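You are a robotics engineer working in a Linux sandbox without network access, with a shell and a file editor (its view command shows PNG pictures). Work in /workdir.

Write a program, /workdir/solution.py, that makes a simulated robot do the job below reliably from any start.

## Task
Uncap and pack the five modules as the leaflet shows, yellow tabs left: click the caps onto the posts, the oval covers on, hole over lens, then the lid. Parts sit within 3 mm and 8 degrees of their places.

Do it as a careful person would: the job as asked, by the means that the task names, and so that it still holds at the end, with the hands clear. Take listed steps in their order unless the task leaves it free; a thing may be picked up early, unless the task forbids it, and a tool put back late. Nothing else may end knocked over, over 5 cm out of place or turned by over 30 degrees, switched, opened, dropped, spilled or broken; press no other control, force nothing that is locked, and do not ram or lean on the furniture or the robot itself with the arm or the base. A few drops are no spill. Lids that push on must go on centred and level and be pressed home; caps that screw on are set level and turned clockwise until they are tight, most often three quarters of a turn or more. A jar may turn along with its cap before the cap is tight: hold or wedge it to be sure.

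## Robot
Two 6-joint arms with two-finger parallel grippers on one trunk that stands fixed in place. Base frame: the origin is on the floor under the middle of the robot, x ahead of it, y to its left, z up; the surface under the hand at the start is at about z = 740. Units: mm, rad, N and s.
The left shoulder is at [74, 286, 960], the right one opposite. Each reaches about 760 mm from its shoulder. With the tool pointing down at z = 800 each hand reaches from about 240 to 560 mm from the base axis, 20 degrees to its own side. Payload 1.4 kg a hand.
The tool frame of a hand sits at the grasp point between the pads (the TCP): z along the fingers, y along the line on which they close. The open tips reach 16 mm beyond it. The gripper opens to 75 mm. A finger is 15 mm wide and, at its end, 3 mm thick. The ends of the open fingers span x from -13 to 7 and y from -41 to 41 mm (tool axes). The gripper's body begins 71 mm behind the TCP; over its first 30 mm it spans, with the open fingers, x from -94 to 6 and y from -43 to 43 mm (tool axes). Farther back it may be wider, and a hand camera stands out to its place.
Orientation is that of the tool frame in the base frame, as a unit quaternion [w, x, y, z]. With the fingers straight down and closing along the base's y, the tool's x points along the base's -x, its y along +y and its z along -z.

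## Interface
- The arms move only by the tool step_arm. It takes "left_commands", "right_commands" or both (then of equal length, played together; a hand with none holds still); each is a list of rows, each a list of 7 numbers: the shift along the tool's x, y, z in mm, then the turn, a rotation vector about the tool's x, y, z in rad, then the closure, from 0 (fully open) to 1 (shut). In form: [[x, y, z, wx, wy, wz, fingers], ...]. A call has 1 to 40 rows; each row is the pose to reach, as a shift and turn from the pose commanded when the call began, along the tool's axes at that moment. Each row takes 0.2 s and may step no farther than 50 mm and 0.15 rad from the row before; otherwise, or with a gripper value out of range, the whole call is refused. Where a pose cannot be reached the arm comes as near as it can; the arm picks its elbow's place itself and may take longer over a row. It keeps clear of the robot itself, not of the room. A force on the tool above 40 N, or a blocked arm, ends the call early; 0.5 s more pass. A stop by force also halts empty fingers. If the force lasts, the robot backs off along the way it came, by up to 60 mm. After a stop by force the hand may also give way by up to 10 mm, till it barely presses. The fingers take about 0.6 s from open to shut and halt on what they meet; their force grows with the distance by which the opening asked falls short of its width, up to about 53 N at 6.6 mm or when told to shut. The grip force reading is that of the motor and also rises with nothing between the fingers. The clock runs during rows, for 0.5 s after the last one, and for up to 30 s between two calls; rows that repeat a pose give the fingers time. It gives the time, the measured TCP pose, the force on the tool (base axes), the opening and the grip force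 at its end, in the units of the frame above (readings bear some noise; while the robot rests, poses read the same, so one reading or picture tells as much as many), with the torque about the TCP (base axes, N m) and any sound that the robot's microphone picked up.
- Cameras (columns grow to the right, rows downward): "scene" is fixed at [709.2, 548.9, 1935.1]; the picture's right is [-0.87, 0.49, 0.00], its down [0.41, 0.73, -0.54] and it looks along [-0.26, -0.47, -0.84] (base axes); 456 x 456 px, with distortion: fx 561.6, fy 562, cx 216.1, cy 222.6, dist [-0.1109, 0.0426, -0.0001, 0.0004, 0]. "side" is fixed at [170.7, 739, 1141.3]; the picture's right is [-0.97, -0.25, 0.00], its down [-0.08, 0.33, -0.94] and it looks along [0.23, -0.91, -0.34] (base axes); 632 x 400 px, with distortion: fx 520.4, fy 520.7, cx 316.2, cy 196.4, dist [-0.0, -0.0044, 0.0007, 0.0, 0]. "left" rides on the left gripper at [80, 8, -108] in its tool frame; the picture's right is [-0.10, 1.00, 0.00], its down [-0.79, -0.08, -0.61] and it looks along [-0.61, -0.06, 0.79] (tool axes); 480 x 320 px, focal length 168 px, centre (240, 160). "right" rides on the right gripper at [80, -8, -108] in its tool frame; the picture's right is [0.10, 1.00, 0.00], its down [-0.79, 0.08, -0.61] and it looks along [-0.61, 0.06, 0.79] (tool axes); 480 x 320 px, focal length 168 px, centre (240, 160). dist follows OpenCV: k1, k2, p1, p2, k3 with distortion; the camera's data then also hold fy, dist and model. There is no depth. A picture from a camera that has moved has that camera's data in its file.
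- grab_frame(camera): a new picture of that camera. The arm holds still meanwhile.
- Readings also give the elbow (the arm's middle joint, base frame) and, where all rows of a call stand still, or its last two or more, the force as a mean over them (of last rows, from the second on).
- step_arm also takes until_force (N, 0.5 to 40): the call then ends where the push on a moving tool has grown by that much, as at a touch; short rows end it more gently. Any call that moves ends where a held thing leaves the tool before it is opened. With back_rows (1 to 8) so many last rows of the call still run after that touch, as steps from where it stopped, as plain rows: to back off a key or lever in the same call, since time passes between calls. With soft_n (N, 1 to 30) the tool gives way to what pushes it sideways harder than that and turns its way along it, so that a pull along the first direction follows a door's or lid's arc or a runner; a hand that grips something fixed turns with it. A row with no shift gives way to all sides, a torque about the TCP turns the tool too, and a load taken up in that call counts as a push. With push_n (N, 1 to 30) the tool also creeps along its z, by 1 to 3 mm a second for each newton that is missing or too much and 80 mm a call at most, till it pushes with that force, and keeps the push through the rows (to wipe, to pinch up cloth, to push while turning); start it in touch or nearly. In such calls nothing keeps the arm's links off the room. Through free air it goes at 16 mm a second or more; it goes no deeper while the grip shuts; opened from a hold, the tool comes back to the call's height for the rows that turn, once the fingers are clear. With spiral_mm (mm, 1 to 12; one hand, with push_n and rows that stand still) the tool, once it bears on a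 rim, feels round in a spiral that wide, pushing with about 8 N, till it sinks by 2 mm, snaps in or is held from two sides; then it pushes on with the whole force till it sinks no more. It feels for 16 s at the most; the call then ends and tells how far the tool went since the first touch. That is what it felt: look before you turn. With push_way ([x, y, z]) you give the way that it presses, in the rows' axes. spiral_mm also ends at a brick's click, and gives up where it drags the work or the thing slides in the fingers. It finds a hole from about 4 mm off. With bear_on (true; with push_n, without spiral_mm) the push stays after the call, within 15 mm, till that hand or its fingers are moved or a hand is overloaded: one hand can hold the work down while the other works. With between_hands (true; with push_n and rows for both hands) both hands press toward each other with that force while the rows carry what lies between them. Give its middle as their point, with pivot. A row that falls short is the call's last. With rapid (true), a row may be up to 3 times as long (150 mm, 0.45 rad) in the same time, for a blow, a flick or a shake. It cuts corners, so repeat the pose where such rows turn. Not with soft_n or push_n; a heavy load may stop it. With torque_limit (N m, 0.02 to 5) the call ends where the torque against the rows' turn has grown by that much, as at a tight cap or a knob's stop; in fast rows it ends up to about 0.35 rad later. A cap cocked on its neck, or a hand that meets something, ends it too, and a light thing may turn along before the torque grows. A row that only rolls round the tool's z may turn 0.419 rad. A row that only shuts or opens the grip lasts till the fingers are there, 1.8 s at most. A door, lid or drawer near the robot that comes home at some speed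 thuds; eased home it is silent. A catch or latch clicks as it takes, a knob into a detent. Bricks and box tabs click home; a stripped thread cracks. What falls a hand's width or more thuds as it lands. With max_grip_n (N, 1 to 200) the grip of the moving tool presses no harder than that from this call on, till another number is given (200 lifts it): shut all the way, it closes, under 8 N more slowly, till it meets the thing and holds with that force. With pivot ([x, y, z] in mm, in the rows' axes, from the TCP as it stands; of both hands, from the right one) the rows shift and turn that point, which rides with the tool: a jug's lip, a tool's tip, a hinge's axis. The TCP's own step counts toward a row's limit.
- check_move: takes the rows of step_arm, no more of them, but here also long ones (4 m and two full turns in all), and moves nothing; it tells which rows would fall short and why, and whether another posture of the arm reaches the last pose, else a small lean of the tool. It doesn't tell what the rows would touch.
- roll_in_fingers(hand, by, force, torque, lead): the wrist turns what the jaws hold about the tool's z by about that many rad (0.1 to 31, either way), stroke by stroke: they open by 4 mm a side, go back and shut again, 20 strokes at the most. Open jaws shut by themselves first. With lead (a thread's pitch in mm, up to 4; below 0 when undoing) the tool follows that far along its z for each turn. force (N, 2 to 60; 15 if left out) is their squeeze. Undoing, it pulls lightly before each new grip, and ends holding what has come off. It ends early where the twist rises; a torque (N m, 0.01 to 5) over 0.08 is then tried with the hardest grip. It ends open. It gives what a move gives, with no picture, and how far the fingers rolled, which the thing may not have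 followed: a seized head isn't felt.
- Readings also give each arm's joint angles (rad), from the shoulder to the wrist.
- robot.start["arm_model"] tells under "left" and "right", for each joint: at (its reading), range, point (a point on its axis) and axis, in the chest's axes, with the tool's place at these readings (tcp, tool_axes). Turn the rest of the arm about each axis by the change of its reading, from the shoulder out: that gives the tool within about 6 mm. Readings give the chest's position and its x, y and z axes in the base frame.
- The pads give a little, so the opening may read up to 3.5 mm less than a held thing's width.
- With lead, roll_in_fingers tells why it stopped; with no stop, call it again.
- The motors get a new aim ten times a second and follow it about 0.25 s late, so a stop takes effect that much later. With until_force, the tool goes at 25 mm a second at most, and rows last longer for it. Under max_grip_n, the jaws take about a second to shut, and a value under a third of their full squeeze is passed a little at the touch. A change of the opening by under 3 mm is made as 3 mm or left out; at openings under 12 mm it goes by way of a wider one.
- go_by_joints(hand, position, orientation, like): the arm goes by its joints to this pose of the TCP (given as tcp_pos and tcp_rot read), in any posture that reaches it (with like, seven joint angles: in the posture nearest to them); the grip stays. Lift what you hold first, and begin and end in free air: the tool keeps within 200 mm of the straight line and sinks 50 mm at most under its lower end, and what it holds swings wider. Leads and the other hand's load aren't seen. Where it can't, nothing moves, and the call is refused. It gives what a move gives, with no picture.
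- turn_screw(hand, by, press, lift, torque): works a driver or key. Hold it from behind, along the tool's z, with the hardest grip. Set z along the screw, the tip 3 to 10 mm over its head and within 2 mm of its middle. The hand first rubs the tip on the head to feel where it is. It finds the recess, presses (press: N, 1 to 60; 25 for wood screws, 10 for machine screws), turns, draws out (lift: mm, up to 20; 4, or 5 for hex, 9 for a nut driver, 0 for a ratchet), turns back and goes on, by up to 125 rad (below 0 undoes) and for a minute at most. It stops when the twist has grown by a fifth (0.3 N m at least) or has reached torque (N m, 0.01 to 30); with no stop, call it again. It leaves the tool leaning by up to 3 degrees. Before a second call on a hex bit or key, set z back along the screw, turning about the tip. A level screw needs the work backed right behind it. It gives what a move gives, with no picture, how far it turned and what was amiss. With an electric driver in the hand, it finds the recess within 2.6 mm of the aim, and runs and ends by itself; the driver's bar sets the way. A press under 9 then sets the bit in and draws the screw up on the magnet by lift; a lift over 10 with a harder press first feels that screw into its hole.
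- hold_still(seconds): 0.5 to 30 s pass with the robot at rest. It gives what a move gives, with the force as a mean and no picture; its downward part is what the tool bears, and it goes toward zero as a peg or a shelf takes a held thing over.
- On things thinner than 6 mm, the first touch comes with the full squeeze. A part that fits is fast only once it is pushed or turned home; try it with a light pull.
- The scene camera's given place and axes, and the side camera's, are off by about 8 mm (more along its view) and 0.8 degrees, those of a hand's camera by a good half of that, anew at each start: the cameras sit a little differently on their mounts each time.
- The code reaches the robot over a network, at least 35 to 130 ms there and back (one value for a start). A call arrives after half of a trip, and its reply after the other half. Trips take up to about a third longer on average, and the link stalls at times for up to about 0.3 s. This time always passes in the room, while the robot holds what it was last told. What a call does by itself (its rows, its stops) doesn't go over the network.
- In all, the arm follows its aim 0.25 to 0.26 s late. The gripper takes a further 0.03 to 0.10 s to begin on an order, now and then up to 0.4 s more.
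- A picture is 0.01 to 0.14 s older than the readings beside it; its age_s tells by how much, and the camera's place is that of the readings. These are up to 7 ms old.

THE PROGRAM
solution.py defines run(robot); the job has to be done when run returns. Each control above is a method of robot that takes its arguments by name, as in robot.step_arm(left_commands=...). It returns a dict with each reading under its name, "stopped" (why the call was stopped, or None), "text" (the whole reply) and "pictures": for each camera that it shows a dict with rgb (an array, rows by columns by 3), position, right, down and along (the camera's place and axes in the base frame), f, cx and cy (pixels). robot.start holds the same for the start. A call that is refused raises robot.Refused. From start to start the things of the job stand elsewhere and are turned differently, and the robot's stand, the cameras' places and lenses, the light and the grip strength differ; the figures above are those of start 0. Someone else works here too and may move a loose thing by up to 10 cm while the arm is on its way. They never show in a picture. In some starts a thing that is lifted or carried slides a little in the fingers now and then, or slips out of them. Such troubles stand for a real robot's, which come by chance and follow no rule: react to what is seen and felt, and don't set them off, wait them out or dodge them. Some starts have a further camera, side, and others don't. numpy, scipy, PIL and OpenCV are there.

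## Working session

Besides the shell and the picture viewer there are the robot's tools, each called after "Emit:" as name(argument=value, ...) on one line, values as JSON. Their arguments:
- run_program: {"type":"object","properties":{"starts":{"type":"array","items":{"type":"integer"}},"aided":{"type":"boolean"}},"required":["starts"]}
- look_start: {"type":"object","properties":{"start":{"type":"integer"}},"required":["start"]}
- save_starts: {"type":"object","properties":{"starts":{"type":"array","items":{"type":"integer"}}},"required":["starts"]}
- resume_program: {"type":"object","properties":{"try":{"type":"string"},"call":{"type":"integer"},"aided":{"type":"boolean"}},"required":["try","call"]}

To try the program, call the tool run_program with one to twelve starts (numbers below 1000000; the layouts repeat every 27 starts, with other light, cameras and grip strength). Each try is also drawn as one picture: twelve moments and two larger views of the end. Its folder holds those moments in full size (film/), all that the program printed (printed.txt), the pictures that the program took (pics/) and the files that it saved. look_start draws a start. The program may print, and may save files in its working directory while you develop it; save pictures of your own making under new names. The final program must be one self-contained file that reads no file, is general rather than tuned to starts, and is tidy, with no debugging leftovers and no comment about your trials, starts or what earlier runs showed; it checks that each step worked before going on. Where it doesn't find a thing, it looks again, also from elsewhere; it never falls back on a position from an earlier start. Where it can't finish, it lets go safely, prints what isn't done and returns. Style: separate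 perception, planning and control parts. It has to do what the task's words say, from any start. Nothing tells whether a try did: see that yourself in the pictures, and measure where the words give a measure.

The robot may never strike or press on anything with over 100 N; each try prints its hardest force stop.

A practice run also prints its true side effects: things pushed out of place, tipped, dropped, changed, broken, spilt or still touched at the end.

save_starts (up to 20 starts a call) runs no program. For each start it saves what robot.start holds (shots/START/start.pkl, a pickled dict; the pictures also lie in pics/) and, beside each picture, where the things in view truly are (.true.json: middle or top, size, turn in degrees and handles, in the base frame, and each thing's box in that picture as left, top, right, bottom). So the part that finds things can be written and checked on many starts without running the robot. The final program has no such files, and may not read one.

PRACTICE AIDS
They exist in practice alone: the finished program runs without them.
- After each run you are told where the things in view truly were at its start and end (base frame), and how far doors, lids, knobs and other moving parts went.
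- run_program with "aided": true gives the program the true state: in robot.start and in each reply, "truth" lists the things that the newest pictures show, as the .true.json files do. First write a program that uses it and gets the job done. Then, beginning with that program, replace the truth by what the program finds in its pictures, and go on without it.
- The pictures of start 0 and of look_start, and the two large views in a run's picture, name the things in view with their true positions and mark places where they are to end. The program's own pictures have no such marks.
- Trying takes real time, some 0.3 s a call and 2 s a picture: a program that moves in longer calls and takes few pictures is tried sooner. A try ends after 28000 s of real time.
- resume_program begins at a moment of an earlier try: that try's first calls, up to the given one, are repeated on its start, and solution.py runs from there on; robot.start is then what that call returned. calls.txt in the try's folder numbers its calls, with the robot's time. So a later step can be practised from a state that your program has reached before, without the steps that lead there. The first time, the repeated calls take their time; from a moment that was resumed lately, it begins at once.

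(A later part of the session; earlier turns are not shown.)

```bash
cd /workdir; cat src/g_skills.py
```

```text
# ======================================================================================
# Control: looking, taking, handing over and pressing home
# ======================================================================================

class Seating:
    """How a kind of thing goes into its seat."""

    def __init__(self, entry, inside, leeway, squareness, push):
        self.entry = entry                  # how far it goes in
        self.inside = inside                # how much of that it has to have gone before it may be pushed
        self.leeway = np.array(leeway)      # how well it has to be aimed, along its x and y
        self.squareness = squareness        # the weights of errors in tilt and in turn, in mm per rad
        self.push = push                    # the force that takes it home


SEATINGS = {BLISTER: Seating(5.0, 1.6, (0.45, 0.45), (50, 110), 4.0), CAP: Seating(9.3, -2.0, (0.7, 0.7), (20, 0), 27.0),
            MODULE: Seating(11.0, 1.2, (0.7, 0.7), (25, 25), 4.0), COVER: Seating(8.2, 1.2, (0.3, 0.6), (35, 35), 27.0),
            LID: Seating(6.5, 1.6, (0.35, 0.35), (20, 160), 26.0)}
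FEELING = 1.6 * np.array([(0, 0), (0, 0), (1, -1), (-1, -1), (0, 1), (1, 1), (-1, 1), (0, -2), (2, 0), (-2, 0)])


class Hands:
    """What the two arms can do with the things of the scene."""

    CALIBRATION_VIEWS = [(0, 15, 290, 18), (35, 25, 240, 15), (-35, 25, 240, 15), (0, 35, 210, 12), (0, 5, 230, 30),
                         (50, 5, 220, 22), (-50, 10, 220, 22), (0, 20, 200, 16)]    # turn, lean, distance, off centre

    def __init__(self, robot):
        self.link, self.calibration = Link(robot), Calibration()
        self.left, self.right = self.arms = [Arm(self.link, side, self.calibration) for side in ("left", "right")]
        self.scene = Scene()
        self.planner = Planner(self.scene, self.arms)
        self.met = {}       # the postures in which the hands last met

    # ---- getting about

    def travel(self, arm, goal, rest=3):
        reply = arm.follow(self.planner.route(arm, goal), rest)
        self.carry_along()
        if reply["stopped"] or np.linalg.norm((arm.tool - goal)[:3, 3]) > 15:
            raise Trouble(f"the {arm.side} hand did not get through: {reply['stopped']}")

    def move(self, arm, goal, speed=60.0, rest=3):
        reply = arm.move(goal, speed, rest)
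        self.carry_along()
        if reply["stopped"]:
            raise Trouble(f"the {arm.side} hand was stopped: {reply['stopped']}")
        return reply

    def view(self, arm, target, distance, turn=0.0, lean=0.0, off=16 * DEG):
        """Take the hand to where its camera sees the target; false if that cannot be done."""
        tool = self.planner.view(arm, target, distance, turn, lean, off)
        with contextlib.suppress(Trouble):
            if tool is not None:
                self.travel(arm, tool)
                return True
        return False

    def stand_by(self, arm):
        station = arm.station(-0.5, 300, 900)
        if np.linalg.norm((arm.tool - station)[:3, 3]) > 30:
            self.travel(arm, station, 0)

    def rise(self, arm):
        """Draw a hand that is down among the things slowly up, so that it drags none of them along."""
        depth = SAFE_Z - 10 - self.planner.lowest(arm, arm.tool)
        if depth > 3:
            self.move(arm, raised(arm.tool, min(depth, 20)), 20, 0)

    def carry_along(self):
        for arm in self.arms:
            if arm.load:
                arm.load.pose = arm.tool @ arm.load_pose

    # ---- looking

    def look(self, arm, at_other=False):
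        """A shot from the hand's camera; the plate, if it is in view, corrects the arm's pose."""
        self.carry_along()
        shot, other = arm.look(), self.planner.other(arm).hulls()
        shape, hulls = self.scene.landmark()
        clear = shot.masked(hulls + other)
        if np.linalg.norm(shot.eye - apply(self.scene.plate, [-40, 0, 0])) < 300 and clear.share_seen(shape, self.scene.plate) > 0.4:
            fit = fit_shape(clear, shape, self.scene.plate, [4, 4, 4, 0.02, 0.02, 0.02], reaches=(6, 4, 2.5, 1.5))
            before = arm.tool  # DEV
            if fit.share > 0.6 and fit.matched > 50:
                arm.learn_from_plate(shot, fit)
                self.carry_along()
            dbg('    plate', fit.matched, '%.2f' % fit.share, (arm.tool - before)[:3, 3])  # DEV
        return shot if at_other else shot.masked(other)

    def calibrate(self, arm):
        """Learn the arm's errors from views of the plate; gives the shots that showed it."""
        shots = []
        for turn, lean, distance, off in self.CALIBRATION_VIEWS:
            if self.view(arm, apply(self.scene.plate, [-35, 0, 8]), distance, turn * DEG, lean * DEG, off * DEG):
                shot = arm.look().masked(self.planner.other(arm).hulls())
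                fit = search_plate(shot, BARE_PLATE, self.scene.plate)
                if fit.share > 0.6 and arm.learn_from_plate(shot, fit) < Calibration.OUTLIER:
                    self.scene.plate = self.calibration.plate()
                    shots.append(shot)
                dbg('  cal', arm.side, fit.matched, '%.2f' % fit.share, len(shots))  # DEV
        return shots

    def sight(self, arm, thing, reach):
        """Look at a loose thing and bring its pose up to date; false if it does not show."""
        shot = self.look(arm).masked(self.scene.clutter(thing), 1)
        if not thing.refine(shot, reach):
            return False
        thing.find_front(shot)
        show(self, 'sight', thing)  # DEV
        return True

    def recognise(self, arm, thing):
        """The same for a first close look: the thing may lie otherwise, or be something else, than it seemed."""
        shot = self.look(arm).masked(self.scene.clutter(thing), 1)
        thing.doubt()
        if len(thing.kinds) > 1 or thing.kind in (COVER, OVERTURNED_COVER):
            found = self.scene.identify([shot], thing.pose, thing.kinds, 12)
            if found is None:
                return False
            agree = np.sign(found.pose[:3, 0] @ thing.pose[:3, 0])
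            front = found.front + agree * thing.front * (found.kind is thing.kind)
            thing.kind, thing.pose, thing.front = found.kind, found.pose, front
        if not thing.refine(shot, 12, span(24 * DEG, 8 * DEG) if thing.kind.period else [0]):
            return False
        thing.find_front(shot)
        show(self, 'recognise', thing)  # DEV
        return True

    def look_over(self, arm, thing, grip):
        """Recognise the thing from beside its grasp; from other sides too, since a glare may hide its outline."""
        for tool in self.planner.side_views(arm, thing.level @ grip):
            self.travel(arm, tool)
            if self.recognise(arm, thing):
                return
        raise Lost(thing, "is not where it was")

    def inspect(self, arm, thing):
        """Look at a thing in its seat from aslant; true if it shows there as it should."""
        self.stand_by(self.planner.other(arm))
        target, expected = thing.place + 10 * UP, thing.pose
        for turn, lean in ((0, 28), (25, 18), (-25, 18)):
            if self.view(arm, target, 230 if thing.kind.long else 150, self.planner.square_on(arm, target) + turn * DEG, lean * DEG):
                thing.pose, shot = expected, self.look(arm)
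                seen = thing.shows_seated(shot.masked(self.scene.clutter(thing), 0) if thing.kind is BLISTER else shot)
                show(self, 'inspect %s %.1f' % (seen, thing.footing), thing)  # DEV
                if seen:
                    return True
        return False

    def check_seat(self, arm, thing):
        if self.inspect(arm, thing):
            return
        if thing.kind is BLISTER:
            thing.seat, thing.propped = None, True
            raise Trouble("the blister does not lie flat in its nest")
        raise Lost(thing, "is not in its seat")

    def feel_load(self, arm):
        thing = arm.load
        if thing and arm.width < 2 * min(thing.kind.waist[:2]) - 5:
            arm.load = None
            raise Lost(thing, "slipped out of the fingers")

    def check_load(self, arm, fresh=False):
        """See that the load is still in the fingers, and how it sits there; gives the shot."""
        self.feel_load(arm)
        thing, kind, turns, shot = arm.load, arm.load.kind, [0.0], self.look(arm)
        if kind is MODULE and not fresh:    # its outline is lost in the shade of a pocket
            return shot
        if fresh and kind.oval and DEG < abs(kind.askew(inverse(arm.load_pose))) < 60 * DEG:
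            turns = np.linspace(0, kind.askew(inverse(arm.load_pose)), 9)
        spread = [0.8, 0.2, 0.8, 0.01, 0.03, 0.03] if fresh else [0.15, 0.15, 0.15, 0.005, 0.02, 0.015]
        spin, sinking = np.kron(np.eye(2), arm.load_pose[:3, :3]), np.r_[thing.pose[2, :3], 0, 0, 0]
        before = thing.pose  # DEV
        for reach, wider, enough in ((float(len(turns) > 1), 1, 0.4 if kind is COVER and not fresh else 0.6), (7.0, 4, 0.6)):
            thing.doubt((spin.T @ np.diag(np.square(spread)) @ spin + 0.7 * np.outer(sinking, sinking)) * wider ** 2)
            if thing.refine(shot, reach, turns, enough=0.5 if kind is LID else enough):
                if kind is MODULE:
                    thing.find_front(shot, 7 * DEG)
                arm.load_pose = inverse(arm.tool) @ thing.pose
                dbg('    in hand', wider, inverse(arm.tool)[:3, :3] @ (thing.pose - before)[:3, 3], pose_step(inverse(before) @ thing.pose)[3:] / DEG, 'askew %.1f' % (kind.askew(inverse(arm.load_pose)) / DEG))  # DEV
                show(self, 'held', thing)  # DEV
                return shot
        raise Trouble(f"the {kind.name} has shifted in the fingers")

    # ---- taking and letting go

    def close_on(self, arm, thing, squeeze):
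        width, opening = thing.kind.width(inverse(thing.pose) @ arm.tool), arm.width
        arm.set_width(0, max_grip_n=squeeze)
        dbg('    closed', arm.width, 'expected %.1f' % width)  # DEV
        if not 2 * min(thing.kind.waist[:2]) - 5 < arm.width < width + 3:
            arm.set_width(opening)
            raise Trouble(f"the fingers did not close on the {thing.kind.name}")
        arm.load, arm.load_pose = thing, inverse(arm.tool) @ thing.pose
        if thing.kind.long or thing.kind is MODULE and arm.width < 2 * MODULE.waist[0] + 1:
            arm.load_pose = inverse(thing.kind.squared(inverse(arm.load_pose)))
        arm.load_pose[1, 3] = 0.0

    def let_go(self, arm, gap=4.0):
        self.carry_along()
        arm.set_width(arm.width + 1 + 2 * gap)
        arm.load = None

    def approach(self, thing, plan_for):
        """Bring a hand close over the thing, as the plan has it, which is made anew if the thing lies otherwise."""
        for attempt in range(4):
            plan, kind, before = plan_for(thing), thing.kind, thing.pose
            if plan.arm is None:
                raise Lost(thing, "seems to be out of reach")
            arm, grip = plan.arm, plan.grasp.grips
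            dbg('  plan', kind.name, arm.side, 'cost %.1f' % plan.cost, 'final', plan.final, 'lean %.0f' % (180 - tilt_of(grip) / DEG), 'askew %.0f' % (kind.askew(grip) / DEG), 'open %.1f' % plan.grasp.openings, None if plan.goal is None else plan.goal[:3, 3])  # DEV
            self.stand_by(self.planner.other(arm))
            arm.closure = 1 - plan.grasp.openings / Arm.OPEN
            self.look_over(arm, thing, grip)
            if thing.kind is not kind:
                raise Trouble(f"what seemed a {kind.name} is a {thing.kind.name}")
            if self.unmoved(before, thing.pose):
                clear, seen = max(kind.height - apply(grip, TIP_CORNER)[2], 0), False
                for height in (clear + 18, clear + 5):
                    self.move(arm, raised(thing.level @ grip, height))
                    seen |= self.sight(arm, thing, 3)
                if (seen or attempt > 0) and self.unmoved(before, thing.pose, 1.6):
                    return plan
        raise Trouble(f"the {thing.kind.name} does not show clearly")

    @staticmethod
    def unmoved(before, after, leeway=1.0):
        change = pose_step(inverse(before) @ after)
        return np.linalg.norm(change[:2]) < 5 * leeway and abs(change[5]) < 10 * DEG * leeway

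    def grip(self, thing, plan_for):
        """Shut a hand on a thing where it lies; gives that arm."""
        plan = self.approach(thing, plan_for)
        arm, goal, gap = plan.arm, thing.level @ plan.grasp.grips, plan.grasp.gaps
        arm.settle(raised(goal, (arm.tool - goal)[2, 3]), 0.3 * gap + 0.6, 4, (1, 1, 0.2, 10, 10, 10))
        dbg('    hovering', (arm.tool - goal)[:3, 3])  # DEV
        self.move(arm, goal, 30)
        dbg('    arrived', (arm.tool - goal)[:3, 3])  # DEV
        arm.settle(goal, 2.0 if thing.kind is LID else min(0.3 * gap + 0.2, 1.0))
        dbg('    settled', (arm.tool - goal)[:3, 3])  # DEV
        self.close_on(arm, thing, thing.kind.squeeze)
        return arm

    def lift(self, arm):
        self.move(arm, raised(arm.tool, 22), 50)
        self.check_load(arm, fresh=True)
        return arm

    def take(self, thing, plan_for):
        """Pick a thing up; gives the arm that has it."""
        return self.lift(self.grip(thing, plan_for))

    # ---- setting down

    def push(self, arm, force, point, shares=(0.3, 0.55, 0.8, 1.0)):
        """Push harder and harder; true if something clicked."""
        base, lead, last, clicks = arm.aim_q, arm.force_lead(force, point), 0.0, self.link.clicks
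        for share in shares:
            aims = base + np.outer([(last + share) / 2, share, share, share], lead)
            reply = arm.send(arm.spaced(np.clip(aims, arm.q - arm.BLOCKED, arm.q + arm.BLOCKED)))
            last = share
            dbg('    push %.0f' % (share * np.linalg.norm(force)), arm.force, arm.tool[:3, 3], arm.width)  # DEV
            if self.link.clicks > clicks or reply["stopped"]:
                break
        return self.link.clicks > clicks

    def relax(self, arm):
        arm.send(arm.spaced([arm.q] * 2))
        self.carry_along()

    def holding(self, arm, goal, height=0.0):
        """The tool's pose with the load this high over its goal."""
        return raised(goal @ inverse(arm.load_pose), height)

    def set_down(self, arm, goal):
        thing = arm.load
        self.stand_by(self.planner.other(arm))
        self.travel(arm, self.holding(arm, goal, 14))
        self.feel_load(arm)
        self.look(arm)
        self.move(arm, self.holding(arm, goal, -3), 20)
        self.relax(arm)
        self.let_go(arm)
        thing.pose, thing.propped = flat_pose(*thing.place[:2], goal[2, 3], yaw_of(thing.pose)), False
        self.move(arm, raised(arm.tool, 40))
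        self.recognise(arm, thing)

    def lay_down(self, arm):
        """Get rid of the load, whichever way up it is held, close over a free spot."""
        self.stand_by(self.planner.other(arm))
        tool, spots = arm.station(0.0, 330, 900), self.planner.free_spots(arm.load)[0][:, :3, 3]
        spot = spots[np.linalg.norm(spots - tool[:3, 3], axis=1).argmin()]
        tool = pose(spot, tool[:3, :3])
        tool = raised(tool, spot[2] - self.planner.lowest(arm, tool) - 6)
        self.travel(arm, tool)
        self.let_go(arm)
        self.move(arm, raised(arm.tool, 40))

    def find_foot(self, arm, spot):
        """Stand the load on a known floor for a moment: one camera cannot tell how deep in the fingers it sits."""
        thing = arm.load
        self.travel(arm, self.holding(arm, spot, 12))
        self.check_load(arm)
        self.move(arm, self.holding(arm, spot, -6), 15)
        ray = thing.place - self.look(arm).eye
        error = ray * (spot[2, 3] - thing.place[2]) / ray[2]
        dbg('    foot', error, 'tips %.1f' % (hand_points(arm.tool, arm.width)[:, 2].min() - spot[2, 3]), arm.force)  # DEV
        if np.linalg.norm(error) < 6:
            arm.load_pose = inverse(arm.tool) @ shifted(thing.pose, error)
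        self.move(arm, raised(arm.tool, 26), 40, 0)

    def take_aim(self, arm, goal, aside, below):
        """Hold the load square, where a dip will take it into the mouth of its seat; gives that mouth.

        A module below it is loose in its pocket, so its place is taken from every new picture.
        """
        kind, seating, mouth = arm.load.kind, SEATINGS[arm.load.kind], goal
        tilt, gap = hook(kind, inverse(arm.load_pose)), 6.0 if kind is COVER else 4.5
        for attempt in range(7):
            shot = self.check_load(arm)
            if below:
                tracked = track_tab(shot, below.pose)
                below.pose = below.pose if tracked is None else tracked
                goal = raised(below.pose, COVER_ON_MODULE)
            mouth, point = raised(goal, seating.entry) @ pose([*(aside * seating.leeway), 0]), arm.load_pose[:3, 3]
            start = self.holding(arm, shifted(mouth, -gap * arm.downward(point)) @ tilt)
            if np.linalg.norm((start - arm.tool)[:3, 3]) > 4.5:
                self.move(arm, raised(start, 1), 30)
                continue
            square = arm.settle(start, 1.0, 4, (0.12, 0.12, 0.12, *np.repeat(seating.squareness, (2, 1))))
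            if arm.aim_dip(point, mouth, gap, seating.leeway) and (square or attempt > 3):
                break
        return mouth

    def work_in(self, arm, goal, below=None):
        """Dip the load gently into its seat, or a little beside that if it does not go in, and push it down."""
        thing, seating, clicks = arm.load, SEATINGS[arm.load.kind], self.link.clicks
        for attempt, aside in enumerate(FEELING):
            if attempt == 0 or below and attempt % 3 == 0:
                if below:
                    self.check_seat(arm, below)
                over = raised(below.pose, COVER_ON_MODULE) if below else goal
                self.travel(arm, self.holding(arm, over @ hook(thing.kind, inverse(arm.load_pose)), seating.entry + 18))
            n = _logged.n  # DEV
            mouth = self.take_aim(arm, goal, aside, below)
            checkpoint(self, arm=arm.side, goal=goal) if not aside.any() else 0  # DEV
            arm.dip(arm.load_pose[:3, 3], mouth[2, 3] - (5.5 if thing.kind is COVER else 4.0))
            if self.link.clicks > clicks:
                return
            self.check_load(arm)
            dbg('    DIP', thing.kind.name, aside, 'calls', _logged.n - n, (pose_step(inverse(mouth) @ thing.pose) / [1, 1, 1, DEG, DEG, DEG]).round(1), '%.1f' % (thing.footing - mouth[2, 3]), pair(thing.place) if below else '')  # DEV
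            if thing.footing < mouth[2, 3] - seating.inside and self.push_in(arm, goal):
                return
            self.move(arm, raised(arm.tool, max(mouth[2, 3] - thing.place[2], 0) + 6), 20)
        raise Trouble(f"the {thing.kind.name} finds no way into its seat")

    def push_in(self, arm, goal):
        """Take the load the rest of the way; true if it clicks or is seen to be down."""
        thing, force, clicks = arm.load, SEATINGS[arm.load.kind].push, self.link.clicks
        self.move(arm, self.holding(arm, goal, -1), 12)
        if self.link.clicks == clicks:
            self.push(arm, -force * UP, thing.place, (0.3, 0.5, 0.7, 0.85, 1.0) if force > 5 else (1.0,))
        self.relax(arm)
        try:
            self.check_load(arm)
        except Trouble:
            if self.link.clicks == clicks:
                raise
        dbg('    DOWN', thing.kind.name, (pose_step(inverse(goal) @ thing.pose) / [1, 1, 1, DEG, DEG, DEG]).round(1), '%.1f' % (thing.footing - goal[2, 3]), self.link.clicks - clicks)  # DEV
        return self.link.clicks > clicks or thing.footing < goal[2, 3] + 3.0

    def centre(self, arm, goal):
        """Slide a covered module to the middle of its pocket."""
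        with contextlib.suppress(Trouble):
            for _ in range(3):
                if np.linalg.norm((arm.load.place - goal[:3, 3])[:2]) < 1.3 and abs(yaw_of(inverse(goal) @ arm.load.pose)) < 3 * DEG:
                    return
                arm.settle(self.holding(arm, goal, 1.0), 0.9, 5)
                self.check_load(arm)
                dbg('    centred', (pose_step(inverse(goal) @ arm.load.pose) / [1, 1, 1, DEG, DEG, DEG]).round(1))  # DEV

    def gauge_lid(self, arm):
        """See exactly how the clear lid sits in the fingers: it shows best before a red tray."""
        lid, tool = arm.load, self.planner.over_tray(arm)
        if tool is not None:
            self.travel(arm, tool)
            self.feel_load(arm)
            shot = self.look(arm)
            lid.doubt([3, 0.3, 2, 0.01, 0.02, 0.015])
            before = lid.pose  # DEV
            if lid.refine(shot, 4, shape=LID_OVER_TRAY, enough=0.4):
                arm.load_pose = inverse(arm.tool) @ lid.pose
            dbg('    gauged', pose_step(inverse(before) @ lid.pose) / [1, 1, 1, DEG, DEG, DEG], np.sqrt(np.diag(lid.covariance)))  # DEV

    def hover(self, arm, goal, height):
        """Hold the lid exactly over its seat, where there is but a millimetre of play."""
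        self.travel(arm, self.holding(arm, goal, height + 20))
        self.look(arm)
        self.move(arm, self.holding(arm, goal, height + 1), 20)
        for _ in range(5):
            self.look(arm)
            if arm.settle(self.holding(arm, goal, height), 0.45, 8, (1, 1, 0.3, 20, 20, 70)):
                break
        self.feel_load(arm)
        self.carry_along()
        dbg('    hovers', pose_step(inverse(goal) @ arm.load.pose) / [1, 1, 1, DEG, DEG, DEG])  # DEV
        checkpoint(self, arm=arm.side, goal=goal)  # DEV

    def press_home(self, thing, force, along=0.0):
        """Press on the top of a thing with the shut finger tips; true if it clicked."""
        before, thing.pose = thing.pose, thing.pose @ pose([along, 0, 0])
        plan, top, thing.pose = self.planner.press(thing), thing.level, before
        if plan.arm is None:
            raise Trouble(f"no hand can press the {thing.kind.name} home")
        arm, clicks = plan.arm, self.link.clicks
        self.stand_by(self.planner.other(arm))
        arm.closure = 1.0
        self.travel(arm, raised(top @ plan.grasp.grips, 14))
        self.look(arm)
        self.move(arm, top @ plan.grasp.grips, 20)
        self.push(arm, -force * UP, apply(top, thing.kind.height * UP))
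        self.relax(arm)
        self.move(arm, raised(arm.tool, 25), 60, 0)
        return self.link.clicks > clicks

    # ---- from hand to hand

    def join(self, holder, kind, shape, squeeze):
        """Let the other hand take hold of the holder's load from the far side, where it shows this shape."""
        thing, taker = holder.load, self.planner.other(holder)
        place, grasp = self.planner.meeting(holder, Grasps.facing(kind, inverse(holder.load_pose)))
        side = -np.sign(grasp.grips[2, 2])
        dbg('  meeting', place[:3, 3], place[:3, 2])  # DEV
        self.travel(holder, place @ inverse(holder.load_pose))
        self.check_load(holder)
        seen = Thing(kind, thing.pose)
        seen.doubt([4, 4, 3, 0.01, 0.01, 0.2])

        def waiting(behind):
            return seen.pose @ pose(behind * side * UP) @ grasp.grips

        def see(reach, turns=(0.0,)):
            before = seen.pose
            if not seen.refine(self.look(taker, True), reach, turns, shape):
                raise Trouble(f"the {taker.side} hand does not see the {thing.kind.name} in the other")
            grasp.grips = flat_pose(0, 0, 0, -yaw_of(inverse(before) @ seen.pose)) @ grasp.grips
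            dbg('    taker sees', pose_step(inverse(thing.pose) @ seen.pose) / [1, 1, 1, DEG, DEG, DEG], np.sqrt(np.diag(seen.covariance))[:3])  # DEV

        taker.closure = 1 - grasp.openings / Arm.OPEN
        self.travel(taker, waiting(45))
        with self.backing_off(taker):
            see(12, np.arange(0, np.pi, 10 * DEG) if shape is CONTACTS else [0.0])
            face = 0.0 if side < 0 else kind.height
            overlap = (side * (face - apply(grasp.grips, [TIP_CORNER, TIP_CORNER * [-1, 1, 1]])[:, 2])).max()
            self.move(taker, waiting(overlap + 10))
            see(3)

            in_holder = inverse(holder.tool) @ seen.pose
            taker.set_width(12)
            self.move(taker, waiting(overlap - 7), 20)
            gap = side * (inverse(holder.tool @ in_holder) @ taker.tool - grasp.grips)[2, 3] - overlap
            dbg('    touch: gap %.1f' % gap, 'holder moved', (holder.tool @ in_holder - seen.pose)[:3, 3], taker.force, holder.force)  # DEV
            in_holder = in_holder @ pose(side * gap * UP)
            seen.pose = holder.tool @ in_holder
            self.move(taker, waiting(overlap + 8), 40, 0)
            taker.set_width(grasp.openings)

            seen.pose = holder.tool @ in_holder
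            seen.doubt([2, 2, 0.3, 0.005, 0.005, 0.03])
            see(3)
            self.move(taker, waiting(0), 25)
            taker.settle(waiting(0), 1.0)
            self.feel_load(holder)
            self.close_on(taker, seen, squeeze)
        return seen

    @contextlib.contextmanager
    def backing_off(self, arm):
        """If anything goes wrong near the other hand, this one draws back the way it came."""
        try:
            yield
        except Trouble:
            self.draw_back(arm, -arm.tool[:3, 2])
            raise

    def draw_back(self, arm, way, distance=45.0):
        self.move(arm, shifted(arm.tool, distance * way), 50, 0)

    def pull_apart(self, holder, taker):
        """Draw the holder's part off the taker's, along the axis of the latter."""
        axis, before = taker.load.pose[:3, 2], holder.tool - taker.tool
        popped = self.push(holder, 28 * axis, holder.load.place, (0.2, 0.4, 0.6, 0.8, 1.0))
        if not popped and ((holder.tool - taker.tool - before)[:3, 3] @ axis < 12 or taker.width < 18):
            self.relax(holder)
            self.let_go(taker, 8)
            self.draw_back(taker, -axis)
            raise Trouble("the cap does not come off")
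        self.draw_back(holder, axis)

    def hand_back(self, giver):
        """Pass a module that is held from below to the other hand, in the postures in which they met."""
        module, taker = giver.load, self.planner.other(giver)
        give, take = (arm.tool_at(*self.met[arm.side]) for arm in (giver, taker))
        place = give @ giver.load_pose
        axis = place[:3, 2]
        take = place @ self.planner.square_grip(taker, MODULE, place, inverse(place) @ take)
        taker.closure = 1 - 36 / Arm.OPEN
        self.stand_by(taker)
        self.travel(giver, shifted(give, -20 * axis), 0)
        self.move(giver, give)
        giver.settle(give)
        self.feel_load(giver)
        self.travel(taker, shifted(take, 60 * axis))
        with self.backing_off(taker):
            self.move(taker, shifted(take, 20 * axis), 50)
            before = module.pose
            module.find_front(self.look(taker, True))
            giver.load_pose = giver.load_pose @ inverse(before) @ module.pose
            self.close_on_head(taker, module, take, axis)
        self.let_go(giver, 8)
        self.draw_back(giver, -axis)
        self.stand_by(giver)
        return taker

    def close_on_head(self, arm, module, grip, axis):
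        """Take a module by its head; where the fingers meet its wider base, they try again farther out."""
        for out in (1.0, 3.0, 5.0, 7.0, -2.0):
            self.move(arm, shifted(grip, out * axis), 25)
            arm.settle(shifted(grip, out * axis), 1.0, 5)
            self.carry_along()
            module.pose = shifted(module.pose, (out - 1) * axis)
            with contextlib.suppress(Trouble):
                return self.close_on(arm, module, MODULE.squeeze)
        raise Trouble("the fingers do not close on the module's head")
```

```bash
cd /workdir; cat src/h_job.py
```

```text
# ======================================================================================
# The job
# ======================================================================================

class Job(Hands):
    """The steps of the leaflet, one after the other, each tried again if it goes wrong."""

    STEPS = {BLISTER: "the blister in its nest", CAP: "caps on the posts", MODULE: "modules in the pockets",
             COVER: "covers on the modules", LID: "the lid on the blister"}
    SOURCES = {CAP: (CAP, CAPPED), COVER: (COVER, OVERTURNED_COVER)}
    SWEEP = {"left": [(300, 180), (300, 400), (470, 400), (470, 180)],
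             "right": [(250, -50), (230, -250), (230, -420), (400, -450), (400, -250), (580, -400), (580, -150)]}
    OUTSKIRTS = {"left": [(620, 350), (430, 30)], "right": [(680, -200), (680, -450), (520, -560)]}
    PATIENCE = 10       # the mishaps that are put up with in one step of the leaflet

    def __init__(self, robot):
        super().__init__(robot)
        self.uncapped, self.sweeps = 0, 0
        self.survey_due, self.leads = True, []      # whether something has to be looked for, and where things were lost

    # ---- getting to know the bench

    def prepare(self):
        """Find the plate, and learn the errors of cameras and arms."""
        pictures, shots = dict(self.link.reading["pictures"]), []
        for attempt in range(4):
            for arm in self.arms:
                mount, share = find_mount(pictures[arm.side], arm.read_pose)
                arm.mount = mount if share > 0.6 or arm.mount is None else arm.mount
                dbg('  mount %.2f' % share)  # DEV
            self.scene.plate = guess_plate([Shot(picture) for picture in pictures.values()])
            if self.scene.plate is not None:
                self.calibration.start_over(self.scene.plate)
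                shots = []
                for arm in (self.right, self.left):
                    self.stand_by(self.planner.other(arm))
                    shots.append(self.calibrate(arm))
                if min(map(len, shots)) >= 3:
                    self.calibration.fix_plate()
                    self.scene.find_leaflet(sum(shots, [])[::3])
                    return
            for arm in self.arms:
                self.travel(arm, arm.station(0.25 * attempt - 0.2, 270, 930))
            pictures = {camera: self.link.picture(camera) for camera in pictures}
        self.scene.plate = None
        raise Trouble("the plate with the posts is not to be found")

    def missing(self):
        """How many things of each kind have not been found."""
        count = self.scene.count
        wanted = {BLISTER: 1 - count(BLISTER), LID: 1 - count(LID), CAPPED: 5 - self.uncapped - count(CAPPED),
                  CAP: self.uncapped - count(CAP), MODULE: self.uncapped - count(MODULE), COVER: 5 - count(COVER, OVERTURNED_COVER)}
        return {kind: number for kind, number in wanted.items() if number > 0}

    def sweep(self):
        """Shots of the whole bench, each time from other places."""
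        aside, shots = 50 * bool(self.sweeps) * np.array([np.cos(2.4 * self.sweeps), np.sin(2.4 * self.sweeps)]), []
        for arm in self.arms:
            self.stand_by(self.planner.other(arm))
            arm.closure = 0.0
            for target in self.SWEEP[arm.side] + (self.OUTSKIRTS[arm.side] if self.sweeps else []):
                if self.view(arm, np.array([*(target + aside), TABLE_Z]), 270 - 30 * (self.sweeps % 2)):
                    shots.append(self.look(arm))
        self.sweeps += 1
        return shots

    def look_around(self, place):
        """Shots of one place from several sides."""
        arm, shots = min(self.arms, key=lambda arm: np.linalg.norm((place - arm.chain.base)[:2])), []
        self.stand_by(self.planner.other(arm))
        arm.closure = 0.0
        target = np.array([max(place[0], 240), place[1], TABLE_Z])
        for turn, lean in ((0, 20), (45, 10), (-45, 10), (0, -5)):
            if any(self.view(arm, target, distance, turn * DEG, lean * DEG, off * DEG) for distance, off in ((220, 25), (270, 10))):
                shots.append(self.look(arm))
        return shots

    def seek(self, place):
        self.survey_due, self.leads = True, self.leads + [place]

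    def survey(self):
        """Look for what is missing: first where it was lost, then over the whole bench."""
        scene, self.survey_due = self.scene, False
        for lead in self.leads[-2:] + [None] * 2:
            shots = self.sweep() if lead is None else self.look_around(lead)
            if not shots:
                continue
            if lead is None and len(scene.trays) < len(TRAY_SIZES):
                scene.find_trays(shots)
            scene.confirm(shots)
            for kind in (BLISTER, LID):
                if kind in self.missing():
                    scene.find_long(shots, kind, lead)
            if MODULE in self.missing():
                scene.find_in_pockets(shots)
            scene.find_small(shots, {kind: number for kind, number in self.missing().items() if not kind.long})
            for thing in scene.things: show(self, 'survey', thing) if thing.seat is None else 0  # DEV
            if not self.missing():
                self.leads = []
                return

    # ---- seats

    def free_seats(self, kind):
        seats = [seat for seat in range(1 if kind.long else 5) if not self.scene.seated(kind, seat)]
        return [seat for seat in seats if kind is not COVER or self.scene.seated(MODULE, seat)]

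    def unfastened(self, kind):
        return [thing for thing in self.scene.things if thing.kind is kind and thing.seat is not None and not thing.home]

    def best_seat(self, thing):
        """The free seat that is easiest to fill with this thing."""
        takings, seats = self.planner.takings(thing), self.free_seats(thing.kind)
        costs = [min(self.planner.direct(thing, self.scene.seat_pose(thing.kind, seat), takings).cost, 9) for seat in seats]
        return seats[int(np.argmin(costs))]

    def bring(self, thing):
        """Take the thing and carry it to a seat, or to a free spot from where that is easier."""
        seat = self.best_seat(thing)
        self.deliver(self.take(thing, lambda thing: self.planner.carry(thing, self.scene.seat_pose(thing.kind, seat))), seat)

    def deliver(self, arm, seat):
        thing = arm.load
        plan = self.planner.carry(thing, self.scene.seat_pose(thing.kind, seat))
        dbg('  deliver', thing.kind.name, seat, 'cost %.1f' % plan.cost, plan.final)  # DEV
        if plan.final and thing.kind is LID:
            self.close_pack(arm, plan.goal)
        elif plan.final:
            self.seat(arm, seat, plan.goal)
        else:
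            self.set_down(arm, self.planner.parking(arm) if plan.goal is None else plan.goal)

    def seat(self, arm, seat, goal):
        """Put the load into its seat, press it home and see that it is there."""
        thing, kind, clicks = arm.load, arm.load.kind, self.link.clicks
        spot = self.planner.touch_spot(arm, goal) if kind is COVER else None
        if spot is not None:
            self.find_foot(arm, spot)
        self.work_in(arm, goal, self.scene.seated(MODULE, seat) if kind is COVER else None)
        thing.home = self.link.clicks > clicks
        if kind is COVER and thing.home:
            self.centre(arm, goal)
        self.let_go(arm)
        thing.pose, thing.seat = self.scene.seat_pose(kind, seat), seat
        self.move(arm, raised(arm.tool, 25), 60, 0)
        checkpoint(self, arm=arm.side)  # DEV
        if kind in (BLISTER, MODULE):
            self.check_seat(arm, thing)
            thing.home = True

    def close_pack(self, arm, goal):
        """Let the lid slip over the blister by its own weight."""
        lid, seating = arm.load, SEATINGS[LID]
        self.gauge_lid(arm)
        self.hover(arm, goal, seating.entry + 2.0)
        self.let_go(arm)
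        lid.pose, lid.seat = goal, 0
        self.move(arm, raised(arm.tool, 30), 60, 0)
        self.inspect(arm, lid); lid.pose = goal  # DEV

    def fasten(self, thing):
        """Press a thing that lies in its seat until it clicks; if it will not, it has to be put in anew."""
        along = (0, 35, -35)[thing.presses % 3] * (thing.kind is LID)
        thing.presses += 1
        thing.home = self.press_home(thing, SEATINGS[thing.kind].push, along)
        if not thing.home and thing.presses % 3 == 0:
            if thing.kind is not COVER:
                thing.seat, thing.propped = None, thing.kind.long
                raise Trouble(f"the {thing.kind.name} does not click home")
            self.check_seat(self.planner.press(thing).arm, thing)
            thing.home = True

    # ---- the steps

    def uncap(self, capped):
        """Pull the cap off between the hands, click it onto a post, and put the bare module by."""
        clicks = self.link.clicks
        holder = self.grip(capped, self.planner.lift)
        taker = self.planner.other(holder)
        if self.link.clicks > clicks:       # the squeeze alone has popped the cap off
            self.seek(capped.place)
            cap = self.note_uncapped(holder)
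            self.deliver(self.lift(holder), self.best_seat(cap))
            return
        module = self.join(self.lift(holder), MODULE, CONTACTS, 40)
        self.met = {arm.side: (arm.q, arm.slack) for arm in self.arms}
        self.pull_apart(holder, taker)
        self.scene.things.append(module)
        cap = self.note_uncapped(holder)
        self.stand_by(taker)
        self.check_load(holder, fresh=True)
        self.deliver(holder, self.best_seat(cap))
        self.put_by(self.hand_back(taker))

    def note_uncapped(self, holder):
        """From now on this hand holds a cap alone; gives that cap."""
        self.scene.forget(holder.load)
        holder.load, holder.load_pose = Thing(CAP, holder.load.pose), holder.load_pose @ pose(CAP_ON_MODULE * UP)
        self.scene.things.append(holder.load)
        self.uncapped += 1
        return holder.load

    def put_by(self, arm):
        """Set a bare module down where it is handy for the pocket that will be its own."""
        seat = self.free_seats(MODULE)[len(self.scene.loose(MODULE)) - 1]
        plan = self.planner.relay(arm.load, self.scene.seat_pose(MODULE, seat), self.planner.takings(arm.load))
        self.set_down(arm, self.planner.parking(arm) if plan.goal is None else plan.goal)

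    def turn_over(self, overturned):
        """Pass a cover that lies upside down to the other hand, which sets it down the right way up."""
        giver = self.take(overturned, self.planner.lift)
        overturned.kind, giver.load_pose = COVER, giver.load_pose @ COVER_FLIP
        try:
            cover = self.join(giver, COVER, COVER_RING, 30)
        finally:
            overturned.kind, giver.load_pose = OVERTURNED_COVER, giver.load_pose @ COVER_FLIP
        self.scene.forget(overturned)
        self.scene.things.append(cover)
        self.let_go(giver, 8)
        self.draw_back(giver, -cover.pose[:3, 2])
        self.stand_by(giver)
        taker = self.planner.other(giver)
        self.set_down(taker, self.planner.parking(taker))

    def advance(self, kind):
        """Do one piece of work toward filling the seats of this kind."""
        things = self.scene.loose(*self.SOURCES.get(kind, (kind,)))
        if self.survey_due:
            return self.survey()
        if self.unfastened(kind):
            return self.fasten(self.unfastened(kind)[0])
        if not things:
            self.survey_due = True
            raise Trouble(f"no {kind.name} is in sight")
        thing = min(things, key=lambda thing: (thing.failures, thing.kind is not kind, self.planner.lift(thing).cost))
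        inside = [other for other in self.scene.loose(*SMALL_KINDS) if kind is BLISTER and other.lies_in(thing)]
        try:
            if inside:
                arm = self.take(inside[0], self.planner.lift)
                self.set_down(arm, self.planner.parking(arm))
            else:
                {CAPPED: self.uncap, OVERTURNED_COVER: self.turn_over}.get(thing.kind, self.bring)(thing)
        except MISHAPS:
            thing.failures += 1
            raise

    def recover(self, trouble):
        """Get both hands free again, with what they hold set down."""
        for _ in range(5):
            dbg('TROUBLE', trouble); checkpoint(self)  # DEV
            if isinstance(trouble, Lost):
                self.scene.forget(trouble.thing)
                self.seek(trouble.thing.place)
            try:
                for arm in self.arms:
                    self.rise(arm)
                    self.feel_load(arm)
                for arm in sorted(self.arms, key=lambda arm: arm.from_below):
                    if arm.from_below:
                        self.put_by(self.hand_back(arm))
                    elif arm.load:
                        self.set_down(arm, self.planner.parking(arm))
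                return
            except MISHAPS as another:
                dbg('' if isinstance(another, Trouble) else 'CRASH ' + __import__('traceback').format_exc())  # DEV
                trouble = another
        raise trouble

    def undone(self):
        counts = {kind: sum(thing.kind is kind and thing.home for thing in self.scene.things) for kind in self.STEPS}
        return [text if kind.long else f"{5 - counts[kind]} {text}" for kind, text in self.STEPS.items()
                if counts[kind] < (1 if kind.long else 5)]

    def next_step(self, mishaps):
        """The first step of the leaflet that is still open and can be worked on, or None."""
        steps = [BLISTER] if self.free_seats(BLISTER) else [kind for kind in self.STEPS if self.free_seats(kind) or self.unfastened(kind)]
        return next((kind for kind in steps if mishaps[kind] <= self.PATIENCE and (kind is not LID or len(steps) == 1)), None)

    def work(self):
        mishaps = collections.Counter()
        for _ in range(160):
            kind = self.next_step(mishaps)
            if kind is None:
                return
            try:
                self.advance(kind)
                checkpoint(self)  # DEV
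            except MISHAPS as trouble:
                dbg('' if isinstance(trouble, Trouble) else 'CRASH ' + __import__('traceback').format_exc())  # DEV
                mishaps[kind] += 1
                self.recover(trouble)

    def finish(self):
        """Leave nothing in the fingers, take the hands clear, and tell what is not done."""
        for arm in self.arms:
            with contextlib.suppress(*MISHAPS):
                if arm.load:
                    self.lay_down(arm)
        for arm in self.arms:
            with contextlib.suppress(*MISHAPS):
                self.stand_by(arm)
        print("Not done: " + ", ".join(self.undone()) if self.undone() else "All five modules are packed.")


def run(robot):
    job = Job(robot)
    try:
        job.prepare()
        job.work()
    except MISHAPS as trouble:
        print(f"Giving up: {trouble}.")
    finally:
        job.finish()
```

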